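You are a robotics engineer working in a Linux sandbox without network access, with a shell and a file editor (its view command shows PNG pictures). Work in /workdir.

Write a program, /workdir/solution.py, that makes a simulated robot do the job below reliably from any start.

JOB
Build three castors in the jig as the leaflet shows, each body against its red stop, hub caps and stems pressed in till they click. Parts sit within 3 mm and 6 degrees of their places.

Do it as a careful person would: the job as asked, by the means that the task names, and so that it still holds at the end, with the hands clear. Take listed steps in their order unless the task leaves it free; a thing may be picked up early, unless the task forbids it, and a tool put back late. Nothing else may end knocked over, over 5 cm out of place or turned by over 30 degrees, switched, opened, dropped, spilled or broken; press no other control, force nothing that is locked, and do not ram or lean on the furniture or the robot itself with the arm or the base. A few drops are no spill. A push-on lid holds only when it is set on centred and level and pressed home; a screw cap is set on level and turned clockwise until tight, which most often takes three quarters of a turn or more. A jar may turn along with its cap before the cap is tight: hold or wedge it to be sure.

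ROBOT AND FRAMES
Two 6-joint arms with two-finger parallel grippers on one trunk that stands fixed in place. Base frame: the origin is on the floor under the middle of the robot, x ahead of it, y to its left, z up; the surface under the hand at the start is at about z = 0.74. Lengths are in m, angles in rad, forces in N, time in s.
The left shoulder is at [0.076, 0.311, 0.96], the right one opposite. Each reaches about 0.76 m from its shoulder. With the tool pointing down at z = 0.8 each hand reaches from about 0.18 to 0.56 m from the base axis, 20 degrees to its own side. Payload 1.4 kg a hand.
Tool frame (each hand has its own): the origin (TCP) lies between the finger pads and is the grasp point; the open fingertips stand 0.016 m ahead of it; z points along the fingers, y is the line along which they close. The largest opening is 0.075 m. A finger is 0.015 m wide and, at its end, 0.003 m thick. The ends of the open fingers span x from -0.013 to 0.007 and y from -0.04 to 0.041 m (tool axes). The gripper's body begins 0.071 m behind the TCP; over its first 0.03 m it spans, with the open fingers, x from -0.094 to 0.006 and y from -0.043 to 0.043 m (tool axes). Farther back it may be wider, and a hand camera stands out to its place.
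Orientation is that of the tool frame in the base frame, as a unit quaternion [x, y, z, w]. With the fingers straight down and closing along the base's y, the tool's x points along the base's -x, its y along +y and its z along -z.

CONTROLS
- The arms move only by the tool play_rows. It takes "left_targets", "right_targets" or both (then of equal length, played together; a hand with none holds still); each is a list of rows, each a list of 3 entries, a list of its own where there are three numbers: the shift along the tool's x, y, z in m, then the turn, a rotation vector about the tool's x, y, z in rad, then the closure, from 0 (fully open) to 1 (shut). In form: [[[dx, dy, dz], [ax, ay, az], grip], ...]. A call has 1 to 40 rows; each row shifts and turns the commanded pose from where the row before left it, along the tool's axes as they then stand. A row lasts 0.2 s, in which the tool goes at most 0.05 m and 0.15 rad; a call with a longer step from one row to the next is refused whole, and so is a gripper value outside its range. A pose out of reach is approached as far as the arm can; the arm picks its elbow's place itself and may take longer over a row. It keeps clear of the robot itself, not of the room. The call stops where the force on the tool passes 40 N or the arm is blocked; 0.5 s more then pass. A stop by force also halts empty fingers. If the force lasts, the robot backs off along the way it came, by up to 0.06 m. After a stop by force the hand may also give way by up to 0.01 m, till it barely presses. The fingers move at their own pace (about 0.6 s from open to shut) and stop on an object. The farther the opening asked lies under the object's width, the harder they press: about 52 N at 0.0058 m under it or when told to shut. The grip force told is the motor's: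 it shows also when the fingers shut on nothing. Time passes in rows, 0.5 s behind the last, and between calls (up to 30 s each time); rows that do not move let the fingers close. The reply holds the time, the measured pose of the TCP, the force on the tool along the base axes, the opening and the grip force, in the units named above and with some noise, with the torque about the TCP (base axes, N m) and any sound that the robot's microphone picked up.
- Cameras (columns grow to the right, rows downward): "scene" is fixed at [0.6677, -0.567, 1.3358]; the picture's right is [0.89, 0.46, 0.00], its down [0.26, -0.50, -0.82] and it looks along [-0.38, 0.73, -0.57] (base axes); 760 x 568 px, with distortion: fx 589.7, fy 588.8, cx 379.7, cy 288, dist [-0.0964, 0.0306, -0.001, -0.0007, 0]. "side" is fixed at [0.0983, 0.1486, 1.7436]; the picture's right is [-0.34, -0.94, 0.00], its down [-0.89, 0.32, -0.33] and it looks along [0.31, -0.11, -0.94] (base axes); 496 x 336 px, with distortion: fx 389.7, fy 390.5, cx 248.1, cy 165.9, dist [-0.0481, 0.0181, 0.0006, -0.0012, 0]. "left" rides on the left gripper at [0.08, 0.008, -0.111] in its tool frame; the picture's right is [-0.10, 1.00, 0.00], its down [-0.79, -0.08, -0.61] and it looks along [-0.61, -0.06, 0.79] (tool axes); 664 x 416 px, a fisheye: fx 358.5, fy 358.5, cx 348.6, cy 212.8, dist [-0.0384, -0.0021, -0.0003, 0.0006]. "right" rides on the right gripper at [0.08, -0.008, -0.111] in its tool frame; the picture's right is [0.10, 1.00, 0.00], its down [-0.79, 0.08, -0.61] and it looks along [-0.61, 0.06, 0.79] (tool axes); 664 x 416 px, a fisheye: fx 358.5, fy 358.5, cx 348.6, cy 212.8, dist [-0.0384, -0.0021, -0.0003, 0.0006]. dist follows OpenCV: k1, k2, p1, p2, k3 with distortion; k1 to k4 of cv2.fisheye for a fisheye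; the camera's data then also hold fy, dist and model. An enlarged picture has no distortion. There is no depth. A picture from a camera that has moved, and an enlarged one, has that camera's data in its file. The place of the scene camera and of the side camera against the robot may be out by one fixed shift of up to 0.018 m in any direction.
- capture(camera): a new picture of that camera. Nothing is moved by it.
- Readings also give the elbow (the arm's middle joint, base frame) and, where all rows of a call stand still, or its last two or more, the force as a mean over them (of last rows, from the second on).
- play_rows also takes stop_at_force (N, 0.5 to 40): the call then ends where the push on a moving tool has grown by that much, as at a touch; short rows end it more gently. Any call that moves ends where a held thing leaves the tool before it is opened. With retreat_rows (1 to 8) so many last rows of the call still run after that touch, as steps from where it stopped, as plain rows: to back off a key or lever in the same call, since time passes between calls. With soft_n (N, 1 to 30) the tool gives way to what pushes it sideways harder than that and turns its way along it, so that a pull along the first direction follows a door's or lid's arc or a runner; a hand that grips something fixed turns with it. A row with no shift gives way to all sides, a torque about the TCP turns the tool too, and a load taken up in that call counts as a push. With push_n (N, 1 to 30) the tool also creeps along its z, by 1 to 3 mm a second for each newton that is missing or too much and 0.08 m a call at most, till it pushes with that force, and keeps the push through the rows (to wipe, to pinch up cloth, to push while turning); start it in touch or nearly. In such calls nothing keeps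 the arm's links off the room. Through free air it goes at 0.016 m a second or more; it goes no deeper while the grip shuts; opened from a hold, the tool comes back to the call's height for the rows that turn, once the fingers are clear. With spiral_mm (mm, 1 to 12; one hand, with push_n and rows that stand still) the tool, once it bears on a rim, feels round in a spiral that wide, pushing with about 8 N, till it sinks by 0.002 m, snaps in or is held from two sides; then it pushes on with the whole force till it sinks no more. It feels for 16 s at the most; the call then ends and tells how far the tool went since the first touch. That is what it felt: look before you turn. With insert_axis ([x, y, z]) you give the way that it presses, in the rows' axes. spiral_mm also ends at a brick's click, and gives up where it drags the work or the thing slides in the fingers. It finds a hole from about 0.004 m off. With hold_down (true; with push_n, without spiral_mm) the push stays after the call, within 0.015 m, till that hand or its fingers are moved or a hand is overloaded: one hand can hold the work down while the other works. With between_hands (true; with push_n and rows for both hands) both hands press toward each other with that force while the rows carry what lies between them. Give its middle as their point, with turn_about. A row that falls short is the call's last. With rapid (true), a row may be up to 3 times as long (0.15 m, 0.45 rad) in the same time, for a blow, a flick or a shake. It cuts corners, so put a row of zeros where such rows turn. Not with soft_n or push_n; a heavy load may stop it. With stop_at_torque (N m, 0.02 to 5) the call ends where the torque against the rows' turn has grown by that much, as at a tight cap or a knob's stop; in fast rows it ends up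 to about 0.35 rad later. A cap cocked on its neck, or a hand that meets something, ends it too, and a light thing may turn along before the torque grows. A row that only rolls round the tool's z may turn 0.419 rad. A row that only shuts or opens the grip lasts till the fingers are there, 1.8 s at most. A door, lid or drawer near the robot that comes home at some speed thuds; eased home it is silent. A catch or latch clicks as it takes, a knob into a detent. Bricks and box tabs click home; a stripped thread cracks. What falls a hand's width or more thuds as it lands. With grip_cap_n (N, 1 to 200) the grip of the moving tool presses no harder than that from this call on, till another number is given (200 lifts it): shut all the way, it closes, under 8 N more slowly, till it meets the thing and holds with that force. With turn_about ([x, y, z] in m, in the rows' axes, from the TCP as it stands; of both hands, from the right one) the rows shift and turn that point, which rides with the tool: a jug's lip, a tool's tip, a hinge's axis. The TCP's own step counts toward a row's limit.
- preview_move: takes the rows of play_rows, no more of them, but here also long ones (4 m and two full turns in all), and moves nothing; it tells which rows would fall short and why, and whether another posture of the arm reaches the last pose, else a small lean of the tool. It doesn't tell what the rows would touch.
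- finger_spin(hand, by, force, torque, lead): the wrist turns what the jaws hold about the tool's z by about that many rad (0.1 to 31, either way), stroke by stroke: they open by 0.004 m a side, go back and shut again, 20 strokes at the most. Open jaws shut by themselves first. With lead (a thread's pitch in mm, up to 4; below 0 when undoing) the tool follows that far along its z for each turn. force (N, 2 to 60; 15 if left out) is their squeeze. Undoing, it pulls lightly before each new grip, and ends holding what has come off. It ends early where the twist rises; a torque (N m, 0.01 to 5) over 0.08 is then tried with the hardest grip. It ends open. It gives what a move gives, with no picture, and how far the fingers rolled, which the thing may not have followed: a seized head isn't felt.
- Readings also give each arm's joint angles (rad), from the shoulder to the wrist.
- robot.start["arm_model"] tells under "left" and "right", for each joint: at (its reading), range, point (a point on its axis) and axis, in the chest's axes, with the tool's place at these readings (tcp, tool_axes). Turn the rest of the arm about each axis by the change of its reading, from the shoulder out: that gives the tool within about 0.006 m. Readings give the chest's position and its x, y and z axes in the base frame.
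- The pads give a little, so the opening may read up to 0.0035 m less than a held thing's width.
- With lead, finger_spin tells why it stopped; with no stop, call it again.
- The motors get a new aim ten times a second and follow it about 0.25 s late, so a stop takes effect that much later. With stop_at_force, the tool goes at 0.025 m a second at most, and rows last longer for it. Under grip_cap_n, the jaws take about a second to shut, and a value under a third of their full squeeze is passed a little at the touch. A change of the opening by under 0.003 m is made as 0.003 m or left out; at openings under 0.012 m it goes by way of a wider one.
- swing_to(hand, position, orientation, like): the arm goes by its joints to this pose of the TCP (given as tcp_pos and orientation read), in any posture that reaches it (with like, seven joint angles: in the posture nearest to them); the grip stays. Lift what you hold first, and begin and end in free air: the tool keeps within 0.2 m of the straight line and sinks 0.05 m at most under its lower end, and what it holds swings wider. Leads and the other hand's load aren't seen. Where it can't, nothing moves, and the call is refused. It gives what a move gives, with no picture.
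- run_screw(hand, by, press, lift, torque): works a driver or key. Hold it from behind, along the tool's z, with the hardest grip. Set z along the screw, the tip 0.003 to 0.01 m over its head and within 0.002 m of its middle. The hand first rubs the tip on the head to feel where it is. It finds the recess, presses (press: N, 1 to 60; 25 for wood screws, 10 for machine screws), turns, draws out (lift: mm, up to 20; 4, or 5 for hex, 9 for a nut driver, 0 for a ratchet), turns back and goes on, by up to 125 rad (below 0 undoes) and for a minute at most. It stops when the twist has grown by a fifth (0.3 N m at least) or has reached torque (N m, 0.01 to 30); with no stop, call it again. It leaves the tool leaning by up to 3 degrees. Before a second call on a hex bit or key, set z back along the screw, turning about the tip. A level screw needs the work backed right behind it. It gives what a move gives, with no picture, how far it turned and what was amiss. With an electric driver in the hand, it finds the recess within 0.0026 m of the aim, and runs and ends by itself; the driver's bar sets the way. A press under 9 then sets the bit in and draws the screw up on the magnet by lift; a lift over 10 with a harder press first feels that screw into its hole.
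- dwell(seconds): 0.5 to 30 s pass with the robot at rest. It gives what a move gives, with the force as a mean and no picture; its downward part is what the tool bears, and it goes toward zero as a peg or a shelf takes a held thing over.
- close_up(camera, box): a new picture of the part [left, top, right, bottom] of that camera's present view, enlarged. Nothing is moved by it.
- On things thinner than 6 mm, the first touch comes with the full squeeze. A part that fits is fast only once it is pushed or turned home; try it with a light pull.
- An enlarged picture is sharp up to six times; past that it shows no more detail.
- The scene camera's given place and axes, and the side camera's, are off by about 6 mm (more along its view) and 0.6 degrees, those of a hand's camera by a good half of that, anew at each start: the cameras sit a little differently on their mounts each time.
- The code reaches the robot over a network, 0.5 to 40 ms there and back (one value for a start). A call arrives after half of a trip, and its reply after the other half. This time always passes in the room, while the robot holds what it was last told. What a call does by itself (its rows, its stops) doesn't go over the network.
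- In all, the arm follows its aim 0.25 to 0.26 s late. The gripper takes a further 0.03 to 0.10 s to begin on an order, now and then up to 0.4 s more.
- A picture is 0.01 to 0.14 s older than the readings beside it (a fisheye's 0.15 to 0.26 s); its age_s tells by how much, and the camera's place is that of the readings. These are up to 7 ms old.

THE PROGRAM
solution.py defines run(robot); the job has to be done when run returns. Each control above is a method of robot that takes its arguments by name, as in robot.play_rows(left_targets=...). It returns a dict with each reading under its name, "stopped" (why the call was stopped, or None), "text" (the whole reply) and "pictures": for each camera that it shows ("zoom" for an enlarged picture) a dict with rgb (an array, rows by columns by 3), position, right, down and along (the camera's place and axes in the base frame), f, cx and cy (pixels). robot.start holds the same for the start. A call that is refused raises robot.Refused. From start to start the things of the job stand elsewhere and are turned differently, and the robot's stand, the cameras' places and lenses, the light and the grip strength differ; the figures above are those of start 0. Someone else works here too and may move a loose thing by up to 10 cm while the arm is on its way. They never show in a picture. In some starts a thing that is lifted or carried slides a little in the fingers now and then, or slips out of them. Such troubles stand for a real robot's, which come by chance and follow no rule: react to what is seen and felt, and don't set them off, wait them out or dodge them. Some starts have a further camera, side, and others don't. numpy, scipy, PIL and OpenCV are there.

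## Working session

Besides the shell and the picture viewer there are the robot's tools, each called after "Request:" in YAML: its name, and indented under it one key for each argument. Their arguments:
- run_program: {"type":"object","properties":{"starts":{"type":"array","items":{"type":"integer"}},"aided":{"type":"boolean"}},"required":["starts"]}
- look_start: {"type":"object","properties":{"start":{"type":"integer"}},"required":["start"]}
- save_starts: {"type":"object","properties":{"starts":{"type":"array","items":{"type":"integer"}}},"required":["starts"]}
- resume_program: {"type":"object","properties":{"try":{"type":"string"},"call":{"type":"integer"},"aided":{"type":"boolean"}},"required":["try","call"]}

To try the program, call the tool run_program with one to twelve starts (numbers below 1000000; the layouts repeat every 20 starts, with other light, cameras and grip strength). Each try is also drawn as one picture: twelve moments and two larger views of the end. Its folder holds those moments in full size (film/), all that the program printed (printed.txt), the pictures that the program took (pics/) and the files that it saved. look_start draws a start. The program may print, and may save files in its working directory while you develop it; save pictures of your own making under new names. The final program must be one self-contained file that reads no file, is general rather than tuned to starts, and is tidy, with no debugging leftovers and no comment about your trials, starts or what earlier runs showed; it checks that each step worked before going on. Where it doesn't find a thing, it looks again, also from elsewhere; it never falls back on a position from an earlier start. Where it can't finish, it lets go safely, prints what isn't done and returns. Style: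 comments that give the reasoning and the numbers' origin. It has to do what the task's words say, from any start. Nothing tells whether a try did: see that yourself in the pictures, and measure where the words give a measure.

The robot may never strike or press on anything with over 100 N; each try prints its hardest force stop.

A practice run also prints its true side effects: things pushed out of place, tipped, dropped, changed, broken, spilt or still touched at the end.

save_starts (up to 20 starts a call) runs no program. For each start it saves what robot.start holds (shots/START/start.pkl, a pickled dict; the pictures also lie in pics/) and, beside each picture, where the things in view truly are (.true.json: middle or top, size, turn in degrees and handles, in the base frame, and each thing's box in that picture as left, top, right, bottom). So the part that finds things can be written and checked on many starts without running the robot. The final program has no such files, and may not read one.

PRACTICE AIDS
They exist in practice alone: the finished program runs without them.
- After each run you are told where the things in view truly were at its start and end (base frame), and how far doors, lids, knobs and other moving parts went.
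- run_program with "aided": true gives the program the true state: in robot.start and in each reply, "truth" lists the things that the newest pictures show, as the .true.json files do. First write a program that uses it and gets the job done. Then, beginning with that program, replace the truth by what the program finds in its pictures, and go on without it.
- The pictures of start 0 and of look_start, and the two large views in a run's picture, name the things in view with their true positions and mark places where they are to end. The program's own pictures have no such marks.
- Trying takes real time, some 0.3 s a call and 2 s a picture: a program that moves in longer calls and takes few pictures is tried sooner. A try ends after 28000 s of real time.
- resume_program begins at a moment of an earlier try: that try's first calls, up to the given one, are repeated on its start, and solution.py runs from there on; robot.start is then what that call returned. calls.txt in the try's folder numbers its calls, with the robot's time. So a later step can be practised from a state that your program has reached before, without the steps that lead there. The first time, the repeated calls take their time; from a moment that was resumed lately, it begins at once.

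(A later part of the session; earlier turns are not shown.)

```bash
cd /workdir && cat src/30_arm.py
```

```text
# ---------------------------------------------------------------- arms

JOINTS = [0, 1, 3, 4, 5, 6]                    # of the seven that are read, the third is a dummy
STRAIGHT = np.array([0, 0, 0, 0, np.pi / 2, 0])
FINGERS_DOWN = np.diag([-1.0, 1.0, -1.0])
STIFFNESS = np.array([80, 80, 80, 10, 10, 10])  # N m/rad: motor torque over lag, pressing on the board
FRICTION = np.array([3.5, 10, 9, 6, 7, 7]) * 1e-3    # rad by which a sliding joint trails its aim
FLEX = np.array([1.5, 1.5, 1.5, 9, 12, 12]) * 1e-3   # rad/(N m) that a link gives behind its motor
PLAY = np.array([2.5, 0.7, 0.7, 1.2, 1.5, 1.0]) * 1e-3   # rad of backlash and such that no model tells


class Trouble(Exception):
    """A step did not go as it should have."""


class Stopped(Trouble):
    """The robot ended a move early."""


class Linkage:
    """An arm as its readings describe it, in the chest's frame: a turret, three parallel joints, a wrist."""

    def __init__(self, model):
        at, point, axis, ends = (np.array(model[k], float)[JOINTS] for k in ('at', 'point', 'axis', 'range'))
        tool = nearest_rotation(np.transpose(model['tool_axes']))
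        self.foot = np.r_[point[0, :2], point[1, 2]]
        self.inset = norm(point[1] - self.foot)
        self.upper, self.fore = norm(point[2] - point[1]), norm(point[3] - point[2])
        side = np.cross(EZ, unit((point[3] - self.foot) * [1, 1, 0]))
        link = rot(side * at[1:4].sum()) @ EZ
        self.sign = np.sign([axis[0, 2], *(axis[1:4] @ side), axis[4] @ np.cross(link, side), -axis[5] @ tool[:, 2]])
        forearm = point[3] - point[2]
        self.crook = np.arctan2(forearm @ np.cross(side, EZ), forearm[2]) - at[1] - at[2]
        self.link = (point[4] - point[3]) @ link
        self.offset = tool.T @ (model['tcp'] - point[3] - self.link * link)
        self.low, self.high = np.sort((ends - STRAIGHT[:, None]) * self.sign[:, None]).T

    def angles(self, read):
        return self.sign * (np.array(read)[JOINTS] - STRAIGHT)

    def forward(self, a):
        """The tool's pose, and the axis of each joint and a point on it."""
        turret = rot(EZ * a[0])
        slopes = np.cumsum(a[1:4]) + [0, self.crook, 0]
        steps = (np.outer(np.sin(slopes), turret[:, 0]) + np.outer(np.cos(slopes), EZ)) * np.c_[[self.upper, self.fore, self.link]]
        points = np.cumsum(np.vstack([self.foot, self.inset * turret[:, 0], steps, np.zeros(3)]), 0)
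        pitched = turret @ rot(EY * (slopes[2] - np.pi))
        leaned = pitched @ rot(EX * a[4])
        R = leaned @ rot(EZ * a[5]) @ FINGERS_DOWN
        axes = np.array([EZ, *[turret[:, 1]] * 3, pitched[:, 0], leaned[:, 2]])
        return pose(R, points[5] + R @ self.offset), axes, points

    def inverse(self, T):
        """The angles that put the tool there, with the elbow up; None beyond the arm's length."""
        centre = T[:3, 3] - T[:3, :3] @ self.offset - self.foot
        turret = heading(centre)
        M = rot(-EZ * turret) @ T[:3, :3] @ FINGERS_DOWN
        slope = np.pi + np.arctan2(M[0, 2], M[2, 2])
        out = np.hypot(*centre[:2]) - self.inset - self.link * np.sin(slope)
        up = centre[2] - self.link * np.cos(slope)
        c = (out**2 + up**2 - self.upper**2 - self.fore**2) / (2 * self.upper * self.fore)
        if abs(c) > 0.999:
            return None
        bend = np.arccos(c)
        shoulder = np.arctan2(out, up) - np.arctan2(self.fore * np.sin(bend), self.upper + self.fore * c)
        elbow = bend - self.crook
        return np.array([turret, shoulder, elbow, slope - shoulder - elbow,
                         -np.arcsin(np.clip(M[1, 2], -1, 1)), np.arctan2(M[1, 0], M[1, 1])])

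    def bend(self, a):
        return a[2] + self.crook

    def room(self, a):
        """How far the nearest joint is from its end; the stretched elbow counts as an end."""
        return min((a - self.low).min(), (self.high - a).min(), self.bend(a) - 0.25)

    def weight(self, a):
        """Gravity's torque on each joint, from rough masses; the calibration takes up their errors."""
        T, axes, p = self.forward(a)
        centres = np.array([(p[1] + p[2]) / 2, (p[2] + p[3]) / 2, p[4], p[5], apply(T, (-0.04, 0, -0.09))])
        masses = np.array([1.3, 1.0, 0.45, 0.4, 0.7])
        beyond = np.triu(np.ones((6, 5)), -1) * masses
        arms = beyond @ centres - beyond.sum(1)[:, None] * p
        return (np.cross(arms, -9.81 * EZ) * axes).sum(1)


class Calibration:
    """Where the hand truly is in the jig's frame, learnt from every picture that shows the jig.

    The unknowns are the chest's pose (6), the zero of each joint (6), how much more each link sags
    than usual (6) and the camera's place on the hand (6).
    """

    def __init__(self, linkage, chest, mount):
        self.linkage, self.chest_guess, self.mount_guess = linkage, chest, mount
        self.prior = np.diag(np.r_[0.03, 0.03, 0.015, 0.003, 0.003, 0.08, 0.015, 0.025, 0.025, 0.04, 0.04, 0.06,
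                                   FLEX * 0.5, [3 * MM] * 3, [0.3 * DEG] * 3]**2)
        self.sightings = []
        self.adopt(np.zeros(24), self.prior)

    def adopt(self, x, cov):
        self.x, self.cov = x, cov
        self.chest, self.mount = self.chest_guess @ nudge(x[:6]), self.mount_guess @ nudge(x[18:])

    def set_mount(self, mount, cov):
        self.mount_guess, self.prior[18:, 18:] = mount, cov
        self.adopt(np.r_[self.x[:18], np.zeros(6)], self.prior)

    def error(self, weight):
        return self.x[6:12] + (FLEX + self.x[12:18]) * weight

    def frames(self, a, weight=None):
        """The tool's pose, and each joint's twist (shift of the jig's origin, turn) as a column."""
        T, axes, points = self.linkage.forward(a + self.error(self.linkage.weight(a) if weight is None else weight))
        axes = axes @ self.chest[:3, :3].T
        return self.chest @ T, np.hstack([np.cross(apply(self.chest, points), axes), axes]).T

    def solve(self, T):
        a = self.linkage.inverse(inv(self.chest) @ T)
        return None if a is None else a - self.error(self.linkage.weight(a - self.x[6:12]))

    def linear(self, a, weight):
        T, twists = self.frames(a, weight)
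        camera = T @ self.mount
        H = np.hstack([adjoint(self.chest), twists, twists * weight, adjoint(camera)])
        return camera, H, (twists * PLAY**2) @ twists.T

    def camera(self, a):
        """The camera's pose at these readings, and its covariance as a twist of the jig's frame."""
        camera, H, play = self.linear(a, self.linkage.weight(a))
        return camera, H @ self.cov @ H.T + play

    def learn(self, a, camera, cov):
        self.sightings.append((a, self.linkage.weight(a), camera, cov))
        for _ in range(4 if len(self.sightings) < 8 else 1):
            information = np.linalg.inv(self.prior)
            pull = -information @ self.x
            for a, weight, seen, cov in self.sightings:
                expected, H, play = self.linear(a, weight)
                miss = gap(np.eye(4), seen @ inv(expected))
                W = np.linalg.inv(cov + play)
                if len(self.sightings) > 4:
                    W /= 1 + miss @ W @ miss / 30    # a wild sighting counts for little
                information, pull = information + H.T @ W @ H, pull + H.T @ W @ miss
            cov = np.linalg.inv(information)
            self.adopt(self.x + cov @ pull, cov)


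class Arm:
    """Moves one arm by aims for its joints, since friction, stiffness and sag are all a matter of joints."""

    def __init__(self, robot, side):
        self.robot, self.side = robot, side
        self.linkage = Linkage(robot.start['arm_model'][side])
        self.chest = pose(nearest_rotation(np.transpose(robot.start['chest axes'])), robot.start['chest position'])
        self.read(robot.start)
        self.aim, self.command, self.in_step = self.angles.copy(), None, False
        self.lens = Picture(robot.start['pictures'][side])
        self.calibration = Calibration(self.linkage, self.chest, inv(self.read_pose) @ self.lens.read_pose)
        self.drift = np.eye(4)       # what the last picture showed beyond the calibration
        self.band = np.array([-FRICTION, FRICTION])    # each joint's lag when it slides either way
        self.closure, self.squeeze = 0.0, 200
        self.held, self.grasp = None, None
        self.sounds = []

    def read(self, reply):
        self.reply = reply
        self.opening = reply[self.side + '_opening']
        self.read_pose = pose(Rotation.from_quat(reply[self.side + '_orientation']).as_matrix(), reply[self.side + '_tcp_pos'])
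        # The angles are rounded to 1 mrad, the TCP to 0.1 mm: it gives the long links another digit.
        a = self.linkage.angles(reply[self.side + '_joint angles'])
        T, axes, points = self.linkage.forward(a)
        J = np.cross(axes, T[:3, 3] - points).T
        miss = apply(inv(self.chest), self.read_pose[:3, 3]) - T[:3, 3]
        self.angles = a + J.T @ np.linalg.solve(J @ J.T + 0.02 * np.eye(3), miss)

    def tool(self, a=None):
        return self.drift @ self.calibration.frames(self.angles if a is None else a)[0]

    def solve(self, T, room=0.03):
        a = self.calibration.solve(inv(self.drift) @ T)
        return a if a is not None and self.linkage.room(a) > room else None

    def levers(self, point):
        """How a point of the hand moves, and how the hand turns, for each joint."""
        twists = self.calibration.frames(self.angles)[1]
        return np.vstack([twists[:3] - skew(point) @ twists[3:], twists[3:]])

    def get_in_step(self):
        """Rows are relative to a commanded pose that no reading tells; swing_to sets it outright."""
        self.aim = self.angles + self.bias
        T = self.chest @ self.linkage.forward(self.aim)[0]
        T[:3, 3] = T[:3, 3].round(4)
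        self.command = inv(self.chest) @ T
        self.read(self.robot.swing_to(hand=self.side, position=T[:3, 3].tolist(),
                                      orientation=Rotation.from_matrix(T[:3, :3]).as_quat().tolist(),
                                      like=self.reply[self.side + '_joint angles']))
        self.in_step = True

    def play(self, aims, closures=None, rest=1):
        """One row for each aim, then rows of rest."""
        aims = list(aims) + [aims[-1] if len(aims) else self.aim] * rest
        closures = list(closures or [self.closure])
        closures += closures[-1:] * (len(aims) - len(closures))
        rows = []
        for aim, closure in zip(aims, closures):
            start = self.command
            step = gap(start, self.linkage.forward(aim)[0])
            parts = int(max(norm(step[:3]) / 0.047, norm(step[3:]) / 0.145)) + 1
            for k in range(1, parts + 1):
                # The robot takes four decimals of a row; what is rounded off goes into the next one.
                row = gap(self.command, start @ nudge(step * k / parts)).round(4) * (aim is not self.aim)
                self.command = self.command @ nudge(row)
                rows.append([*row.reshape(2, 3).tolist(), closure])
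            self.aim = aim
        self.closure, self.aim = closures[-1], aims[-1].copy()
        for first in range(0, len(rows), 40):
            self.read(self.robot.play_rows(**{self.side + '_targets': rows[first:first + 40]}, grip_cap_n=self.squeeze))
            self.sounds += [line for line in self.reply['text'].splitlines() if line.startswith('heard')]
            if self.reply['stopped']:
                self.aim, self.in_step = self.angles + self.bias, False
                raise Stopped(self.reply['stopped'])

    @property
    def bias(self):
        return self.band.mean(0)

    def follow(self, path, pace=30 * MM, free=True, closure=None):
        """Goes through these angles at up to `pace` a row, each aim ahead of its joint by the friction."""
        path = np.array([self.angles, *path])
        # A joint's turn is counted as the way it takes the tool; the wrist's somewhat more, for the turn itself.
        way = np.r_[0, np.cumsum(np.abs(np.diff(path, axis=0) * [0.5, 0.45, 0.4, 0.3, 0.3, 0.25]).max(1) + 1e-9)]
        rows = int(way[-1] / pace * 1.5) + 2
        marks = way[-1] * (1 - np.cos(np.linspace(0, np.pi, rows + 1))) / 2
        points = np.column_stack([np.interp(marks, way, column) for column in path.T])
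        lag, aims, slid = self.aim - self.angles, [], np.zeros(6)
        for before, point in zip(points, points[1:]):
            lag = np.clip(lag + (point - before) / 1.5e-3 * FRICTION, *self.band)
            slid = np.where(slid * (point - before) < 0, 0, slid) + point - before
            aims.append(point + lag)
        self.play(aims, None if closure is None else [closure], rest=1)
        if free:
            # Friction changes with posture and load, so each joint that slid a good way tells it anew.
            self.band += 0.4 * np.array([slid < -0.012, slid > 0.012]) * np.clip(points[-1] - self.angles, -0.01, 0.01)
            self.band[1] = np.maximum(self.band[1], self.band[0])

    def line(self, start, end):
        """The angles along a straight line of the tool."""
        step = gap(start, end)
        count = int(max(norm(step[:3]) / 0.01, norm(step[3:]) / 0.05)) + 1
        path = [self.solve(start @ nudge(step * k / count), 0.0) for k in range(1, count + 1)]
        if any(a is None for a in path):
            raise Trouble('the way leads out of reach')
        return path

    def glide(self, T, pace=10 * MM, free=True):
        self.follow(self.line(self.tool(), T), pace, free)

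    def steer(self, point, *steps):
        """The angles that shift a point of the hand by each of these short steps, with the last two
        joints left alone: asked for a mere few mrad, they would stick and then jump by a millimetre."""
        links = np.array([[1, 0, 0], [0, 1, 0], [0, 0, 1], [0, -1, -1], [0, 0, 0], [0, 0, 0]])
        J = self.levers(point)[:3] @ links
        return [self.angles + links @ np.linalg.solve(J, step) for step in steps]

    def relax(self):
        """Takes any load off the hand, so that it stays where it is when the fingers let go."""
        self.play(np.linspace(self.aim, self.angles + self.bias, 3)[1:], rest=0)

    def set_opening(self, opening):
        closure = float(np.clip(1 - opening / WIDEST, 0, 1))
        self.play([self.aim] * 3, [closure], rest=0)

    def pushing(self, point, force):
        """How far beyond their place the joints are to be aimed to push with this force at this point.

        The wrist is so soft (0.2 N/mm sideways) that a push by a shifted tool pose would twist the work."""
        return (self.levers(point)[:3].T @ force) * (1 / STIFFNESS + FLEX)

    def give(self, point, force):
        """How much farther than it is the point is read while it pushes with this force."""
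        J = self.levers(point)[:3]
        return J @ (J.T @ force * FLEX)

    def load(self, point):
        """The force that the hand exerts at this point, from the joints' lag; friction blurs it by 2 N."""
        lag = self.aim - self.angles - self.bias
        J = self.levers(point)[:3].T / (STIFFNESS * FRICTION)[:, None]
        return np.linalg.lstsq(J, lag / FRICTION, rcond=None)[0]
```

```bash
cd /workdir && cat src/40_bench.py
```

```text
# ---------------------------------------------------------------- the bench
# From here on all poses are in the jig's frame. The board, which carries the jig and the leaflet's
# stand, was measured in pictures from above.

BOARD_X, BOARD_Y = (-190 * MM, 410 * MM), (-315 * MM, 315 * MM)
GROUND = [block(-190, 410, -315, 315, -40, 0, 9), block(-900, 900, -900, 900, -60, -BOARD / MM, 9)]
LEAFLET = Solid(MM * np.array([(x, y, z) for y in (-220, 215) for x, z in ((200, 0), (410, 0), (410, 330), (380, 330))]), 15 * MM)
# Whatever else lies on the table keeps a hand's width from the board; it is taken as 7 cm high.
CLUTTER = block(-400, 600, -800, -420, -10, 70, 20 * MM)
# The forks of a stem's cradle, in the frame of the stem (x down).
FORKS = [block(0, 17, -9, 9, z, z + 4, 2 * MM) for z in (13, 38)]

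UPRIGHT = np.eye(4)
CRADLED = pose(rot(EY * np.pi / 2), (0, 0, 17 * MM))


def toppled(rim, end, length):
    """The lie of a round thing that rests on the rim of its head and on its end; its z points along x."""
    slope = np.arctan2(rim - end, length)
    return pose(rot(EY * (np.pi / 2 + slope)), (0, 0, rim * np.cos(slope)))


AXLE_LYING = toppled(10 * MM, 4 * MM, 60 * MM)


def ground(p):
    on_board = BOARD_X[0] < p[0] < BOARD_X[1] and BOARD_Y[0] < p[1] < BOARD_Y[1]
    return 0.0 if on_board else -BOARD


def clearance(moving, fixed, enough):
    """The least gap between two lists of (solid, pose), or `enough` if it is more."""
    if not moving or not fixed:
        return enough
    centres, radii = zip(*[(np.array([apply(T, s.middle) for s, T in items]), np.array([s.radius for s, _ in items]))
                           for items in (moving, fixed)])
    apart = np.linalg.norm(centres[0][:, None] - centres[1], axis=2) - radii[0][:, None] - radii[1]
    least = enough
    for i, j in np.argwhere(apart < enough):
        (a, A), (b, B) = moving[i], fixed[j]
        D = inv(B) @ A
        if b.distance(apply(D, a.middle)) - a.radius < least:
            least = min(least, b.distance(apply(D, a.points)).min())
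            if len(b.points) > 8:
                least = min(least, a.distance(apply(inv(D), b.points)).min())
    return least


def root_of(cov):
    values, vectors = np.linalg.eigh(cov)
    return vectors * np.sqrt(np.maximum(values, 0))


class Thing:
    """A loose part: its pose T as last seen, and how it lies on a level surface at height `level`."""

    def __init__(self, shape, place, lie=UPRIGHT):
        self.shape, self.nest = shape, None
        self.rest(place, lie)

    def rest(self, place, lie):
        self.T, self.lie, self.level = place @ lie, lie, place[2, 3]

    def place(self):
        """The level frame under the thing."""
        P = self.T @ inv(self.lie)
        return flat(*P[:2, 3], self.level, heading(P[:3, 0]))

    def solids(self, T=None):
        return [(s, self.T if T is None else T) for s in self.shape.solids]

    def forks(self):
        return [(s, self.T) for s in FORKS] if self.lie is CRADLED else []


class View:
    """What a hand's camera sees from where it stands. If the jig shows, it sets the camera's pose right."""

    def __init__(self, bench, arm, close=None):
        self.bench, self.arm, self.pictures = bench, arm, []
        self.camera, self.cov = arm.calibration.camera(arm.angles)
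        self.add(close)

    def add(self, close=None):
        """Takes the whole picture, or an enlarged one that holds the given points."""
        arm = self.arm
        self.pictures.append(self.take(close))
        fit = Fit(self.pictures, JIG, inv(self.camera), 1.3 * root_of(self.cov), self.cover(jig=False))
        note('jig', self, fit)  # DEV
        self.anchor(fit, learn=close is None)

    def anchor(self, fit, learn):
        calibration = self.arm.calibration
        self.anchored = fit.count >= 40 and fit.share > 0.55
        if self.anchored:
            self.camera, self.cov = inv(fit.T), fit.cov
            if learn:
                calibration.learn(self.arm.angles, self.camera, fit.own_cov)
        self.arm.drift = self.camera @ inv(calibration.camera(self.arm.angles)[0])

    def take(self, points=None):
        arm = self.arm
        if points is None:
            return Picture(arm.robot.capture(camera=arm.side)['pictures'][arm.side])
        u = arm.lens.project(apply(inv(self.camera), points))
        if not self.pictures:
            # A view's first picture has to show enough of the jig as well, if that can be had.
            jig = visible_edges(arm.lens, JIG, inv(self.camera), self.cover(jig=False))[1]
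            both = np.vstack([u, jig[np.argsort(np.abs(jig - u.mean(0)).max(1))[:60]]])
            u = both if np.ptp(both, axis=0).max() < arm.lens.height else u
        half = float(np.clip(np.ptp(u, axis=0).max() / 2 + 12, 56, arm.lens.height / 2 - 2))
        middle = np.clip((u.min(0) + u.max(0)) / 2, half + 1, np.array([arm.lens.width, arm.lens.height]) - half - 1)
        box = np.r_[middle - half, middle + half].round().astype(int).tolist()
        return Picture(arm.robot.close_up(camera=arm.side, box=box)['pictures']['zoom'])

    def cover(self, but=None, jig=True):
        """All that may stand in the way of the view, in the camera's frame."""
        arm, back = self.arm, inv(self.camera)
        tool = inv(arm.calibration.mount)
        items = [(s, tool @ T) for s, T in hand_solids(arm.opening)[:7]]
        if arm.held is not None and arm.held is not but:
            items += arm.held.solids(tool @ arm.grasp)
        others = [item for thing in self.bench.loose() if thing is not but for item in thing.solids()]
        if jig:
            rings = [] if but is not None and but.shape is AXLE else JIG.rings
            others += [(s, np.eye(4)) for s in JIG.solids[1:] + rings]
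        return items + [(s, back @ T) for s, T in others]

    def fit(self, thing, T, root):
        """Fits a thing that should be at T, unsure by `root` along and about the jig's axes."""
        own = adjoint(pose(T[:3, :3].T)) @ root
        both = np.c_[own, adjoint(inv(T)) @ root_of(self.cov)]
        fit = Fit(self.pictures, thing.shape, inv(self.camera) @ T, root_of(both @ both.T), self.cover(thing))
        fit.seen = self.camera @ fit.T
        note('fit', self, fit)  # DEV
        return fit

    def resting(self, thing, sd, yaw_sd=4 * DEG):
        """Looks for a thing where it was last; if it is there, its pose is brought up to date."""
        fit = self.fit(thing, thing.place() @ thing.lie, spread([sd, sd, 0.3 * MM], [0.3 * DEG, 0.3 * DEG, yaw_sd]))
        if borne_out(fit):
            thing.T = fit.seen
        return borne_out(fit)

    def in_hand(self):
        """Measures how the held thing sits in the fingers. The pads fix it sideways; it may slide or pivot."""
        arm = self.arm
        tool = inv(arm.calibration.mount)
        back = adjoint(inv(arm.grasp) @ shift(0, 0, 10 * MM))
        for scale in (1, 3):
            root = back @ spread(np.array([1.2 * scale, 0.4, 1.2 * scale]) * MM, np.array([1, 2 * scale, scale]) * DEG)
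            fit = Fit(self.pictures, arm.held.shape, tool @ arm.grasp, root, self.cover(arm.held, jig=False)[:7])
            note('held', self, fit)  # DEV
            if borne_out(fit):
                arm.grasp = arm.calibration.mount @ fit.T
                return True
        return False


def borne_out(fit):
    return fit.count >= 20 and fit.share > 0.42


def corners(items):
    return np.vstack([apply(T, s.corners) for s, T in items])


class Bench:
    """All that is known to stand on the table."""

    def __init__(self, arms):
        self.arms, self.things = arms, []
        self.fixtures = [(s, np.eye(4)) for s in GROUND + [LEAFLET, CLUTTER] + JIG.solids + JIG.rings]

    def loose(self):
        return [t for t in self.things if all(t is not arm.held for arm in self.arms)]

    def obstacles(self, arm, but=None, others=True):
        items = list(self.fixtures)
        for thing in self.loose():
            items += thing.forks() + (thing.solids() if thing is not but else [])
        for other in self.arms:
            if others and other is not arm:
                items += self.hand(other, other.tool(), other.opening)
        return items

    @staticmethod
    def hand(arm, T, opening):
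        items = [(s, T @ P) for s, P in hand_solids(opening)]
        return items + (arm.held.solids(T @ arm.grasp) if arm.held is not None else [])

    def raised(self, arm, a, height):
        """The angles with the hand that much higher, drawn in towards the shoulder if need be."""
        T = moved(arm.tool(a), EZ * height)
        inward = unit((apply(arm.calibration.chest, arm.linkage.foot) - T[:3, 3]) * [1, 1, 0])
        for back in np.arange(0, 0.15, 0.01):
            b = arm.solve(moved(T, inward * back))
            if b is not None:
                return b
        return a

    def travel(self, arm, goal, opening=None):
        """Takes the arm to these angles by the lowest way that is clear, so that nothing can fall far."""
        if not arm.in_step:
            arm.get_in_step()
        obstacles = self.obstacles(arm)
        widest = max(arm.opening, opening or 0)
        start, routes = arm.angles, []
        heights = [arm.tool(a)[2, 3] for a in (start, goal)]
        for level in [-1] + list(np.arange(min(heights) + 0.02, 0.26, 0.02)):
            via = [self.raised(arm, a, level - z) if level > z else a for a, z in zip((start, goal), heights)]
            path = [start, *via, goal]
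            samples = [a for p, q in zip(path, path[1:]) for a in np.linspace(p, q, int(np.abs(q - p).max() / 0.03) + 2)[1:]]
            poses = np.array([arm.tool(a) for a in samples])
            ends = [arm.tool(a)[:3, 3] for a in (start, goal)]
            spare = 0.0
            for T in poses:
                # Near its ends the way is as tight as they are; in between the hand trails by a centimetre.
                wanted = min(16 * MM, 0.3 * min(norm(T[:3, 3] - end) for end in ends))
                spare = min(spare, clearance(self.hand(arm, T, widest), obstacles, wanted) - wanted)
                if routes and spare < routes[-1][0]:
                    break
            else:
                routes.append((spare, path))
            if spare >= 0:
                break
        spare, path = routes[-1]
        if spare < -12 * MM:
            raise Trouble('no clear way for the hand')
        arm.follow(path[1:], closure=None if opening is None else float(np.clip(1 - opening / WIDEST, 0, 1)))
```

```bash
cd /workdir && cat src/50_handling.py
```

```text
# ---------------------------------------------------------------- grips

def pinch(tilt, height, beyond=None):
    """The tool's pose with its pads on the z axis, leaning outward (towards x) by tilt.

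    The lower corner of the fingertip is at `height`, the leading one reaches `beyond` the axis.
    """
    R = rot(-EY * tilt) @ FINGERS_DOWN
    tips = np.array([(FINGER_FRONT, 0, FINGER[0][0]), (FINGER[0][1], 0, FINGER[0][0])]) * MM @ R.T
    beyond = (6 * np.cos(tilt) + 4 * abs(np.sin(tilt))) * MM if beyond is None else beyond
    way = -1 if tilt < 0 else 1
    return pose(R, (way * (beyond - (way * tips[:, 0]).max()), 0, height - tips[:, 2].min()))


def upright_grips(height, tilts, at=np.eye(4), beyond=None):
    # A lean of 15 degrees puts the wrist over the fingertips; more lean reaches farther but sees worse.
    return [(at @ pinch(tilt * DEG, height, beyond), ((tilt - 15) / 30)**2) for tilt in tilts]


# For each part: the width where it is held, the room for the open fingers on each side, the squeeze
# in N, and the tool's poses in its frame, each with a cost.
HANDLING = {
    # Above the lowest 5 mm, which sink into the nest's ring.
    WHEEL: (50 * MM, 8 * MM, 30, upright_grips(5 * MM, range(0, 50, 8))),
    # By the flat sides of the socket's block, which square it, short of where it widens.
    BODY: (21.8 * MM, 7 * MM, 60, upright_grips(3 * MM, range(0, 42, 8), shift(-40 * MM, -23 * MM, 0), 11 * MM)),
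    CAP: (22 * MM, 9 * MM, 200, upright_grips(1.8 * MM, range(8, 50, 6))),
    # The steep grips near the tip stand a fallen axle up, those across its middle only carry it.
    AXLE: (8 * MM, 12 * MM, 30, upright_grips(34 * MM, range(0, 57, 8))
           + [(pinch(t * DEG, 40 * MM, 4.3 * MM), 3) for t in (58, 62, -52, -56, -60)]
           + [(pinch(t * DEG, 22 * MM, 5 * MM), 1 + abs(abs(t) - 96) / 15) for t in (96, -96, 84, -84, 110, -110, 122, -72)]),
    # By the outer end, 2.5 mm short of the cradle's fork.
    STEM: (11 * MM, 9 * MM, 200, [(pose(rot(-EY * np.pi / 2)) @ pinch(t * DEG, -(4 + t / 9) * MM, 10.5 * MM), ((t - 32) / 20)**2)
                                  for t in range(14, 46, 6)]),
}
RELEASE_ROOM = 5 * MM
# The least bend of the elbow to take a part and to fit one. Nearly stretched, the arm sags unevenly
# and lands 2 mm off; bent by 0.75 rad and more, it lands within 1 mm.
BEND_TO_TAKE, BEND_TO_FIT = 0.4, 0.7


def spins(shape, T):
    """The turns about its axis that leave a part the same and the pads upright."""
    if shape is BODY or shape is STEM:
        return [0.0]
    return np.arange(0, 360, 12) * DEG if abs(T[2, 2]) > 0.7 else [0.0, np.pi]


class Lost(Trouble):
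    """A part is not where it was."""

    def __init__(self, thing, where):
        super().__init__(f'a {thing.shape.name} is not where it was')
        self.thing, self.where = thing, where


class Seat:
    """Where a part ends: its pose, the way it goes in and from how far, and its point that must hit."""

    def __init__(self, T, direction, depth, capture, mouth=(0, 0, 0), let_go=0.0, click=False, turn=0.0):
        self.T, self.direction, self.depth, self.mouth = T, np.array(direction, float), depth, np.array(mouth, float)
        self.capture, self.let_go, self.click = capture, let_go, click
        self.target = apply(T, self.mouth) - self.direction * depth
        self.turned = T @ flat(0, 0, 0, turn) @ inv(T)

    def release(self):
        return moved(self.T, -self.direction * self.let_go)


class Hands:
    """Takes parts, carries them and puts them down or in."""

    def __init__(self, bench):
        self.bench, self.working = bench, None

    # -- planning

    def hold_cost(self, arm, thing, tool, room, bend, obstacles):
        """How awkward it is for the open hand to stand there; None if it cannot."""
        a = arm.solve(tool, 0.1)
        if a is None or arm.linkage.bend(a) < bend or arm.solve(moved(tool, EZ * 0.05), 0.03) is None:
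            return None
        opening = min(HANDLING[thing.shape][0] + 2 * room, WIDEST)
        hand = [(s, tool @ P) for s, P in hand_solids(opening)]
        if clearance(hand, obstacles, 0.6 * MM) < 0.5 * MM:
            return None
        # What lies under the fingertips is known well; with the hand lifted, what stands beside them tells.
        beside = clearance([(s, moved(T, EZ * 8 * MM)) for s, T in hand], obstacles, 8 * MM)
        if beside < 2 * MM:
            return None
        posture = 0.03 / arm.linkage.room(a)**2 + 0.15 / (arm.linkage.bend(a) - bend + 0.25)**2
        return 2 * (1 - beside / (8 * MM)) + posture + 0.15 * a[5]**2 + 0.5 * a[4]**2

    def holds(self, arm, thing, T, room, bend, only=None):
        """For each grip that the arm can take on the thing at T: the least cost and the tool's pose."""
        obstacles = self.bench.obstacles(arm, but=thing, others=False)
        found = {}
        for i, (grip, cost) in enumerate(HANDLING[thing.shape][3]):
            if only is None or i in only:
                for spin in spins(thing.shape, T):
                    tool = T @ flat(0, 0, 0, spin) @ grip
                    awkward = self.hold_cost(arm, thing, tool, room, bend, obstacles) if tool[2, 2] < -0.3 else None
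                    if awkward is not None and (i not in found or awkward + cost / 2 < found[i][0]):
                        found[i] = (awkward + cost / 2, tool)
        return found

    def takes(self, thing, T):
        return {arm: self.holds(arm, thing, T, HANDLING[thing.shape][1], BEND_TO_TAKE) for arm in self.bench.arms}

    def transfer(self, thing, takes, goal, bend=BEND_TO_FIT):
        """The best (cost, arm, tool where it takes, tool where it lets go), or None."""
        ways = []
        for arm, start in takes.items():
            for i, (cost, tool) in self.holds(arm, thing, goal, RELEASE_ROOM, bend, only=start).items():
                ways.append((cost + start[i][0] + 0.3 * (arm is not self.working), arm, start[i][1], tool))
        return min(ways, key=lambda w: w[0], default=None)

    # -- moving

    def park(self, arm):
        """Drawn in, at about the height of the start, straight ahead of its own shoulder."""
        outward = np.sign(arm.linkage.foot[1]) * 12 * DEG
        T = pose(rot(EZ * outward) @ FINGERS_DOWN, arm.linkage.foot + rot(EZ * outward) @ (0.27, 0, 0.02))
        self.bench.travel(arm, arm.linkage.inverse(T))

    def use(self, arm):
        if self.working not in (None, arm):
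            self.park(self.working)
        self.working = arm

    def hover(self, arm, tool, lift, opening=None):
        a = arm.solve(moved(tool, lift))
        if a is None:
            a = arm.solve(tool)
            if a is None:
                raise Trouble('out of reach')
            a = self.bench.raised(arm, a, lift[2])
        self.bench.travel(arm, a, opening)

    def pick(self, arm, thing, tool):
        """Looks from above, goes down, looks again between the fingers, shuts them and lifts."""
        bench = self.bench
        width, room, arm.squeeze, _ = HANDLING[thing.shape]
        grip = inv(thing.T) @ tool
        over = corners(thing.solids())[:, 2].max() - corners([(FINGERS[1][0], tool)])[:, 2].min()
        self.use(arm)
        self.hover(arm, tool, EZ * (over + 22 * MM), min(width + 2 * room, WIDEST))
        view = View(bench, arm)
        view.resting(thing, 5 * MM, 8 * DEG)
        view.add(corners(thing.solids()))
        if not view.resting(thing, 1.5 * MM):
            raise Lost(thing, thing.T[:3, 3])
        tool = thing.T @ grip
        above = moved(tool, EZ * (over + 8 * MM))
        arm.follow(arm.line(arm.tool(), above) + arm.line(above, tool), 8 * MM, free=False)
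        for attempt in range(4):
            if not View(bench, arm, corners(thing.solids())).resting(thing, 1.5 * MM, 2 * DEG):
                arm.glide(moved(arm.tool(), EZ * (over + 22 * MM)))
                raise Lost(thing, thing.T[:3, 3])
            pads = apply(arm.tool(), (0, 0, 12 * MM))
            miss = apply(thing.T @ grip, (0, 0, 12 * MM)) - pads
            note('pick miss', miss * 1e3, gap(arm.tool(), thing.T @ grip)[3:] / DEG)  # DEV
            if (np.abs(miss) < np.array([1.4, 1.4, 1.0]) * MM * (1 + attempt / 3)).all() or attempt == 3:
                break
            arm.follow(arm.steer(pads, miss + EZ * 6 * MM, miss), 3 * MM, free=False)
        grasp = inv(arm.tool()) @ thing.T
        arm.set_opening(width + 5 * MM)
        arm.set_opening(0)
        note('shut', arm.opening, arm.reply[arm.side + '_finger_force'])  # DEV
        # The pads give by up to 3.5 mm.
        if not -4 * MM < arm.opening - width < 1.5 * MM:
            arm.set_opening(width + 2 * room)
            arm.glide(moved(arm.tool(), EZ * (over + 22 * MM)))
            raise Lost(thing, thing.T[:3, 3])
        bench.fixtures += thing.forks()
        arm.held, arm.grasp = thing, self.squared(grasp, grip)
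        arm.follow(arm.line(arm.tool(), moved(arm.tool(), EZ * 25 * MM)), 8 * MM)

    @staticmethod
    def squared(grasp, grip):
        """Of the part's offset from the planned grip, the shut pads leave what lies in their plane."""
        return nudge(gap(np.eye(4), grasp @ grip) * [1, 0, 1, 0, 1, 0]) @ inv(grip)

    @staticmethod
    def bringing(arm, tool, T):
        """The pose near `tool` that puts the held part at T; a round part may be turned any way about its axis."""
        if arm.held.shape is not BODY:
            now = tool[:3, :3] @ arm.grasp[:3, :3]
            T = pose(swing(now[:, 2], T[:3, 2]) @ now, T[:3, 3])
        return T @ inv(arm.grasp)

    def let_go(self, arm, back=np.zeros(3)):
        """Opens where the hand stands and goes up until it is clear of the part."""
        thing = arm.held
        arm.relax()
        thing.T = arm.tool() @ arm.grasp
        width, room = HANDLING[thing.shape][:2]
        arm.held = None
        arm.set_opening(width + 2 * RELEASE_ROOM)
        tool = arm.tool()
        over = corners(thing.solids())[:, 2].max() - corners([(FINGERS[1][0], tool)])[:, 2].min()
        aside = moved(tool, back)
        a = self.bench.raised(arm, arm.solve(aside, 0.0), over + 25 * MM)
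        arm.follow(arm.line(tool, aside) + arm.line(aside, arm.tool(a)), 8 * MM)

    def look_at_held(self, arm, view):
        if not view.in_hand() and abs(arm.opening - HANDLING[arm.held.shape][0]) > 4.5 * MM:
            raise Trouble(f'the {arm.held.shape.name} has left the fingers')

    def line_up(self, arm, seat, tool, aside):
        """Brings the held part to 3 mm before its seat. Returns its mouth and by how much that still misses.

        An approach lands within about 0.8 mm, differently each time; it is repeated until one lands well."""
        target = seat.target + aside
        entry = moved(seat.turned @ seat.T, target - apply(seat.turned @ seat.T, seat.mouth))
        near = self.bringing(arm, tool, moved(entry, -seat.direction * 3 * MM))
        far = moved(near, -seat.direction * 9 * MM)
        path = arm.line(arm.tool(), far) + arm.line(far, near)
        for attempt in range(12):
            arm.follow(path, 4 * MM)
            self.look_at_held(arm, View(self.bench, arm, self.surroundings(arm, seat)))
            mouth = apply(arm.tool() @ arm.grasp, seat.mouth)
            ahead = (target - mouth) @ seat.direction
            miss = target - mouth - seat.direction * ahead
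            askew = norm(gap(arm.tool(), self.bringing(arm, arm.tool(), entry))[3:])
            note('line up', 'ahead', ahead * 1e3, 'miss', miss * 1e3, 'askew', askew / DEG)  # DEV
            if askew > (1.2 + 0.15 * attempt) * DEG or norm(miss) > 4 * MM:
                near = self.bringing(arm, arm.tool(), moved(entry, -seat.direction * 3 * MM))
                far = moved(near, -seat.direction * 9 * MM)
                path = arm.line(arm.tool(), far) + arm.line(far, near)
            elif norm(miss) < seat.capture * (0.45 + 0.04 * attempt) and ahead < 7 * MM:
                return mouth, miss
            else:
                way = 0.85 * miss + seat.direction * (ahead - 3 * MM)
                path = arm.steer(mouth, way - seat.direction * 8 * MM, way)
        raise Trouble(f'the {arm.held.shape.name} would not line up')

    @staticmethod
    def surroundings(arm, seat):
        """The held part, and the nest under it."""
        nest = [(JIG.rings[int(round(seat.T[1, 3] / PITCH)) + 1], np.eye(4))]
        return corners(arm.held.solids(arm.tool() @ arm.grasp) + nest)

    @staticmethod
    def depth(arm, seat, force=0.0):
        mouth = apply(arm.tool() @ arm.grasp, seat.mouth)
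        return (mouth - arm.give(mouth, force * seat.direction) - seat.target) @ seat.direction

    def enter(self, arm, seat, tool):
        """Gets the part started. What pictures tell worst is the distance, so further tries go round the aim."""
        across = np.linalg.svd(seat.direction[None])[2][1:]
        sight = across @ (seat.target - apply(arm.tool(), arm.calibration.mount[:3, 3]))
        along = unit(sight @ across)
        for i, j in ((0, 0), (1, 0), (-1, 0), (0, 1), (0, -1), (0, 0), (2, 0), (-2, 0)):
            aside = 0.8 * MM * (i * along + j * np.cross(seat.direction, along))
            mouth, miss = self.line_up(arm, seat, tool, aside)
            trial = min(7 * MM, seat.depth + 2 * MM)
            arm.follow(arm.steer(mouth, 0.4 * miss + seat.direction * (trial - self.depth(arm, seat))), 1.2 * MM, free=False)
            slack, pushing = arm.aim.copy(), arm.pushing(mouth, seat.direction)
            for force in (0, 1.5, 3):
                if force:
                    arm.play(np.linspace(arm.aim, slack + force * pushing, 4)[1:])
                note('tried', aside * 1e3, force, self.depth(arm, seat, force) * 1e3, arm.load(seat.target))  # DEV
                if self.depth(arm, seat, force) > min(4.5 * MM, seat.depth - 0.3 * MM):
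                    return
            self.look_at_held(arm, View(self.bench, arm, self.surroundings(arm, seat)))  # DEV
            note('blocked at', (apply(arm.tool() @ arm.grasp, seat.mouth) - seat.target) * 1e3)  # DEV
            arm.relax()
            arm.glide(moved(arm.tool(), -seat.direction * 10 * MM), 4 * MM, free=False)
        raise Trouble(f'the {arm.held.shape.name} would not go in')

    def slide_home(self, arm, seat):
        end = moved(seat.release(), seat.direction * (0 if seat.let_go else 1.5 * MM))
        down, home = (self.bringing(arm, arm.tool(), T) for T in (moved(seat.turned @ end, -seat.direction * 4 * MM), end))
        arm.follow(arm.line(arm.tool(), down) + arm.line(down, home), 4 * MM, free=False)
        note('home', (self.depth(arm, seat) - seat.depth) * 1e3, arm.load(seat.target))  # DEV

    def press(self, arm, seat):
        """Pushes ever harder until there is a click, and eases off again. Says whether there was one."""
        arm.relax()
        point = apply(arm.tool(), (0, 0, 12 * MM))
        stroke = max(seat.depth - self.depth(arm, seat), 0) + 1 * MM
        slack = arm.aim + arm.steer(point, seat.direction * stroke)[0] - arm.angles
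        pushing, heard = arm.pushing(point, seat.direction), len(arm.sounds)
        for force in range(3, 34, 3):
            arm.play(np.linspace(arm.aim, slack + force * pushing, 4)[1:])
            note('press', force, arm.load(point), arm.reply[arm.side + '_force'], (apply(arm.tool(), (0, 0, .012)) - point) * 1e3, (self.depth(arm, seat, force) - seat.depth) * 1e3)  # DEV
            clicked = any('snap' in sound or 'click' in sound for sound in arm.sounds[heard:])
            if clicked:
                break
        arm.play(np.linspace(arm.aim, slack, 3 + force // 3)[1:])
        return clicked
```

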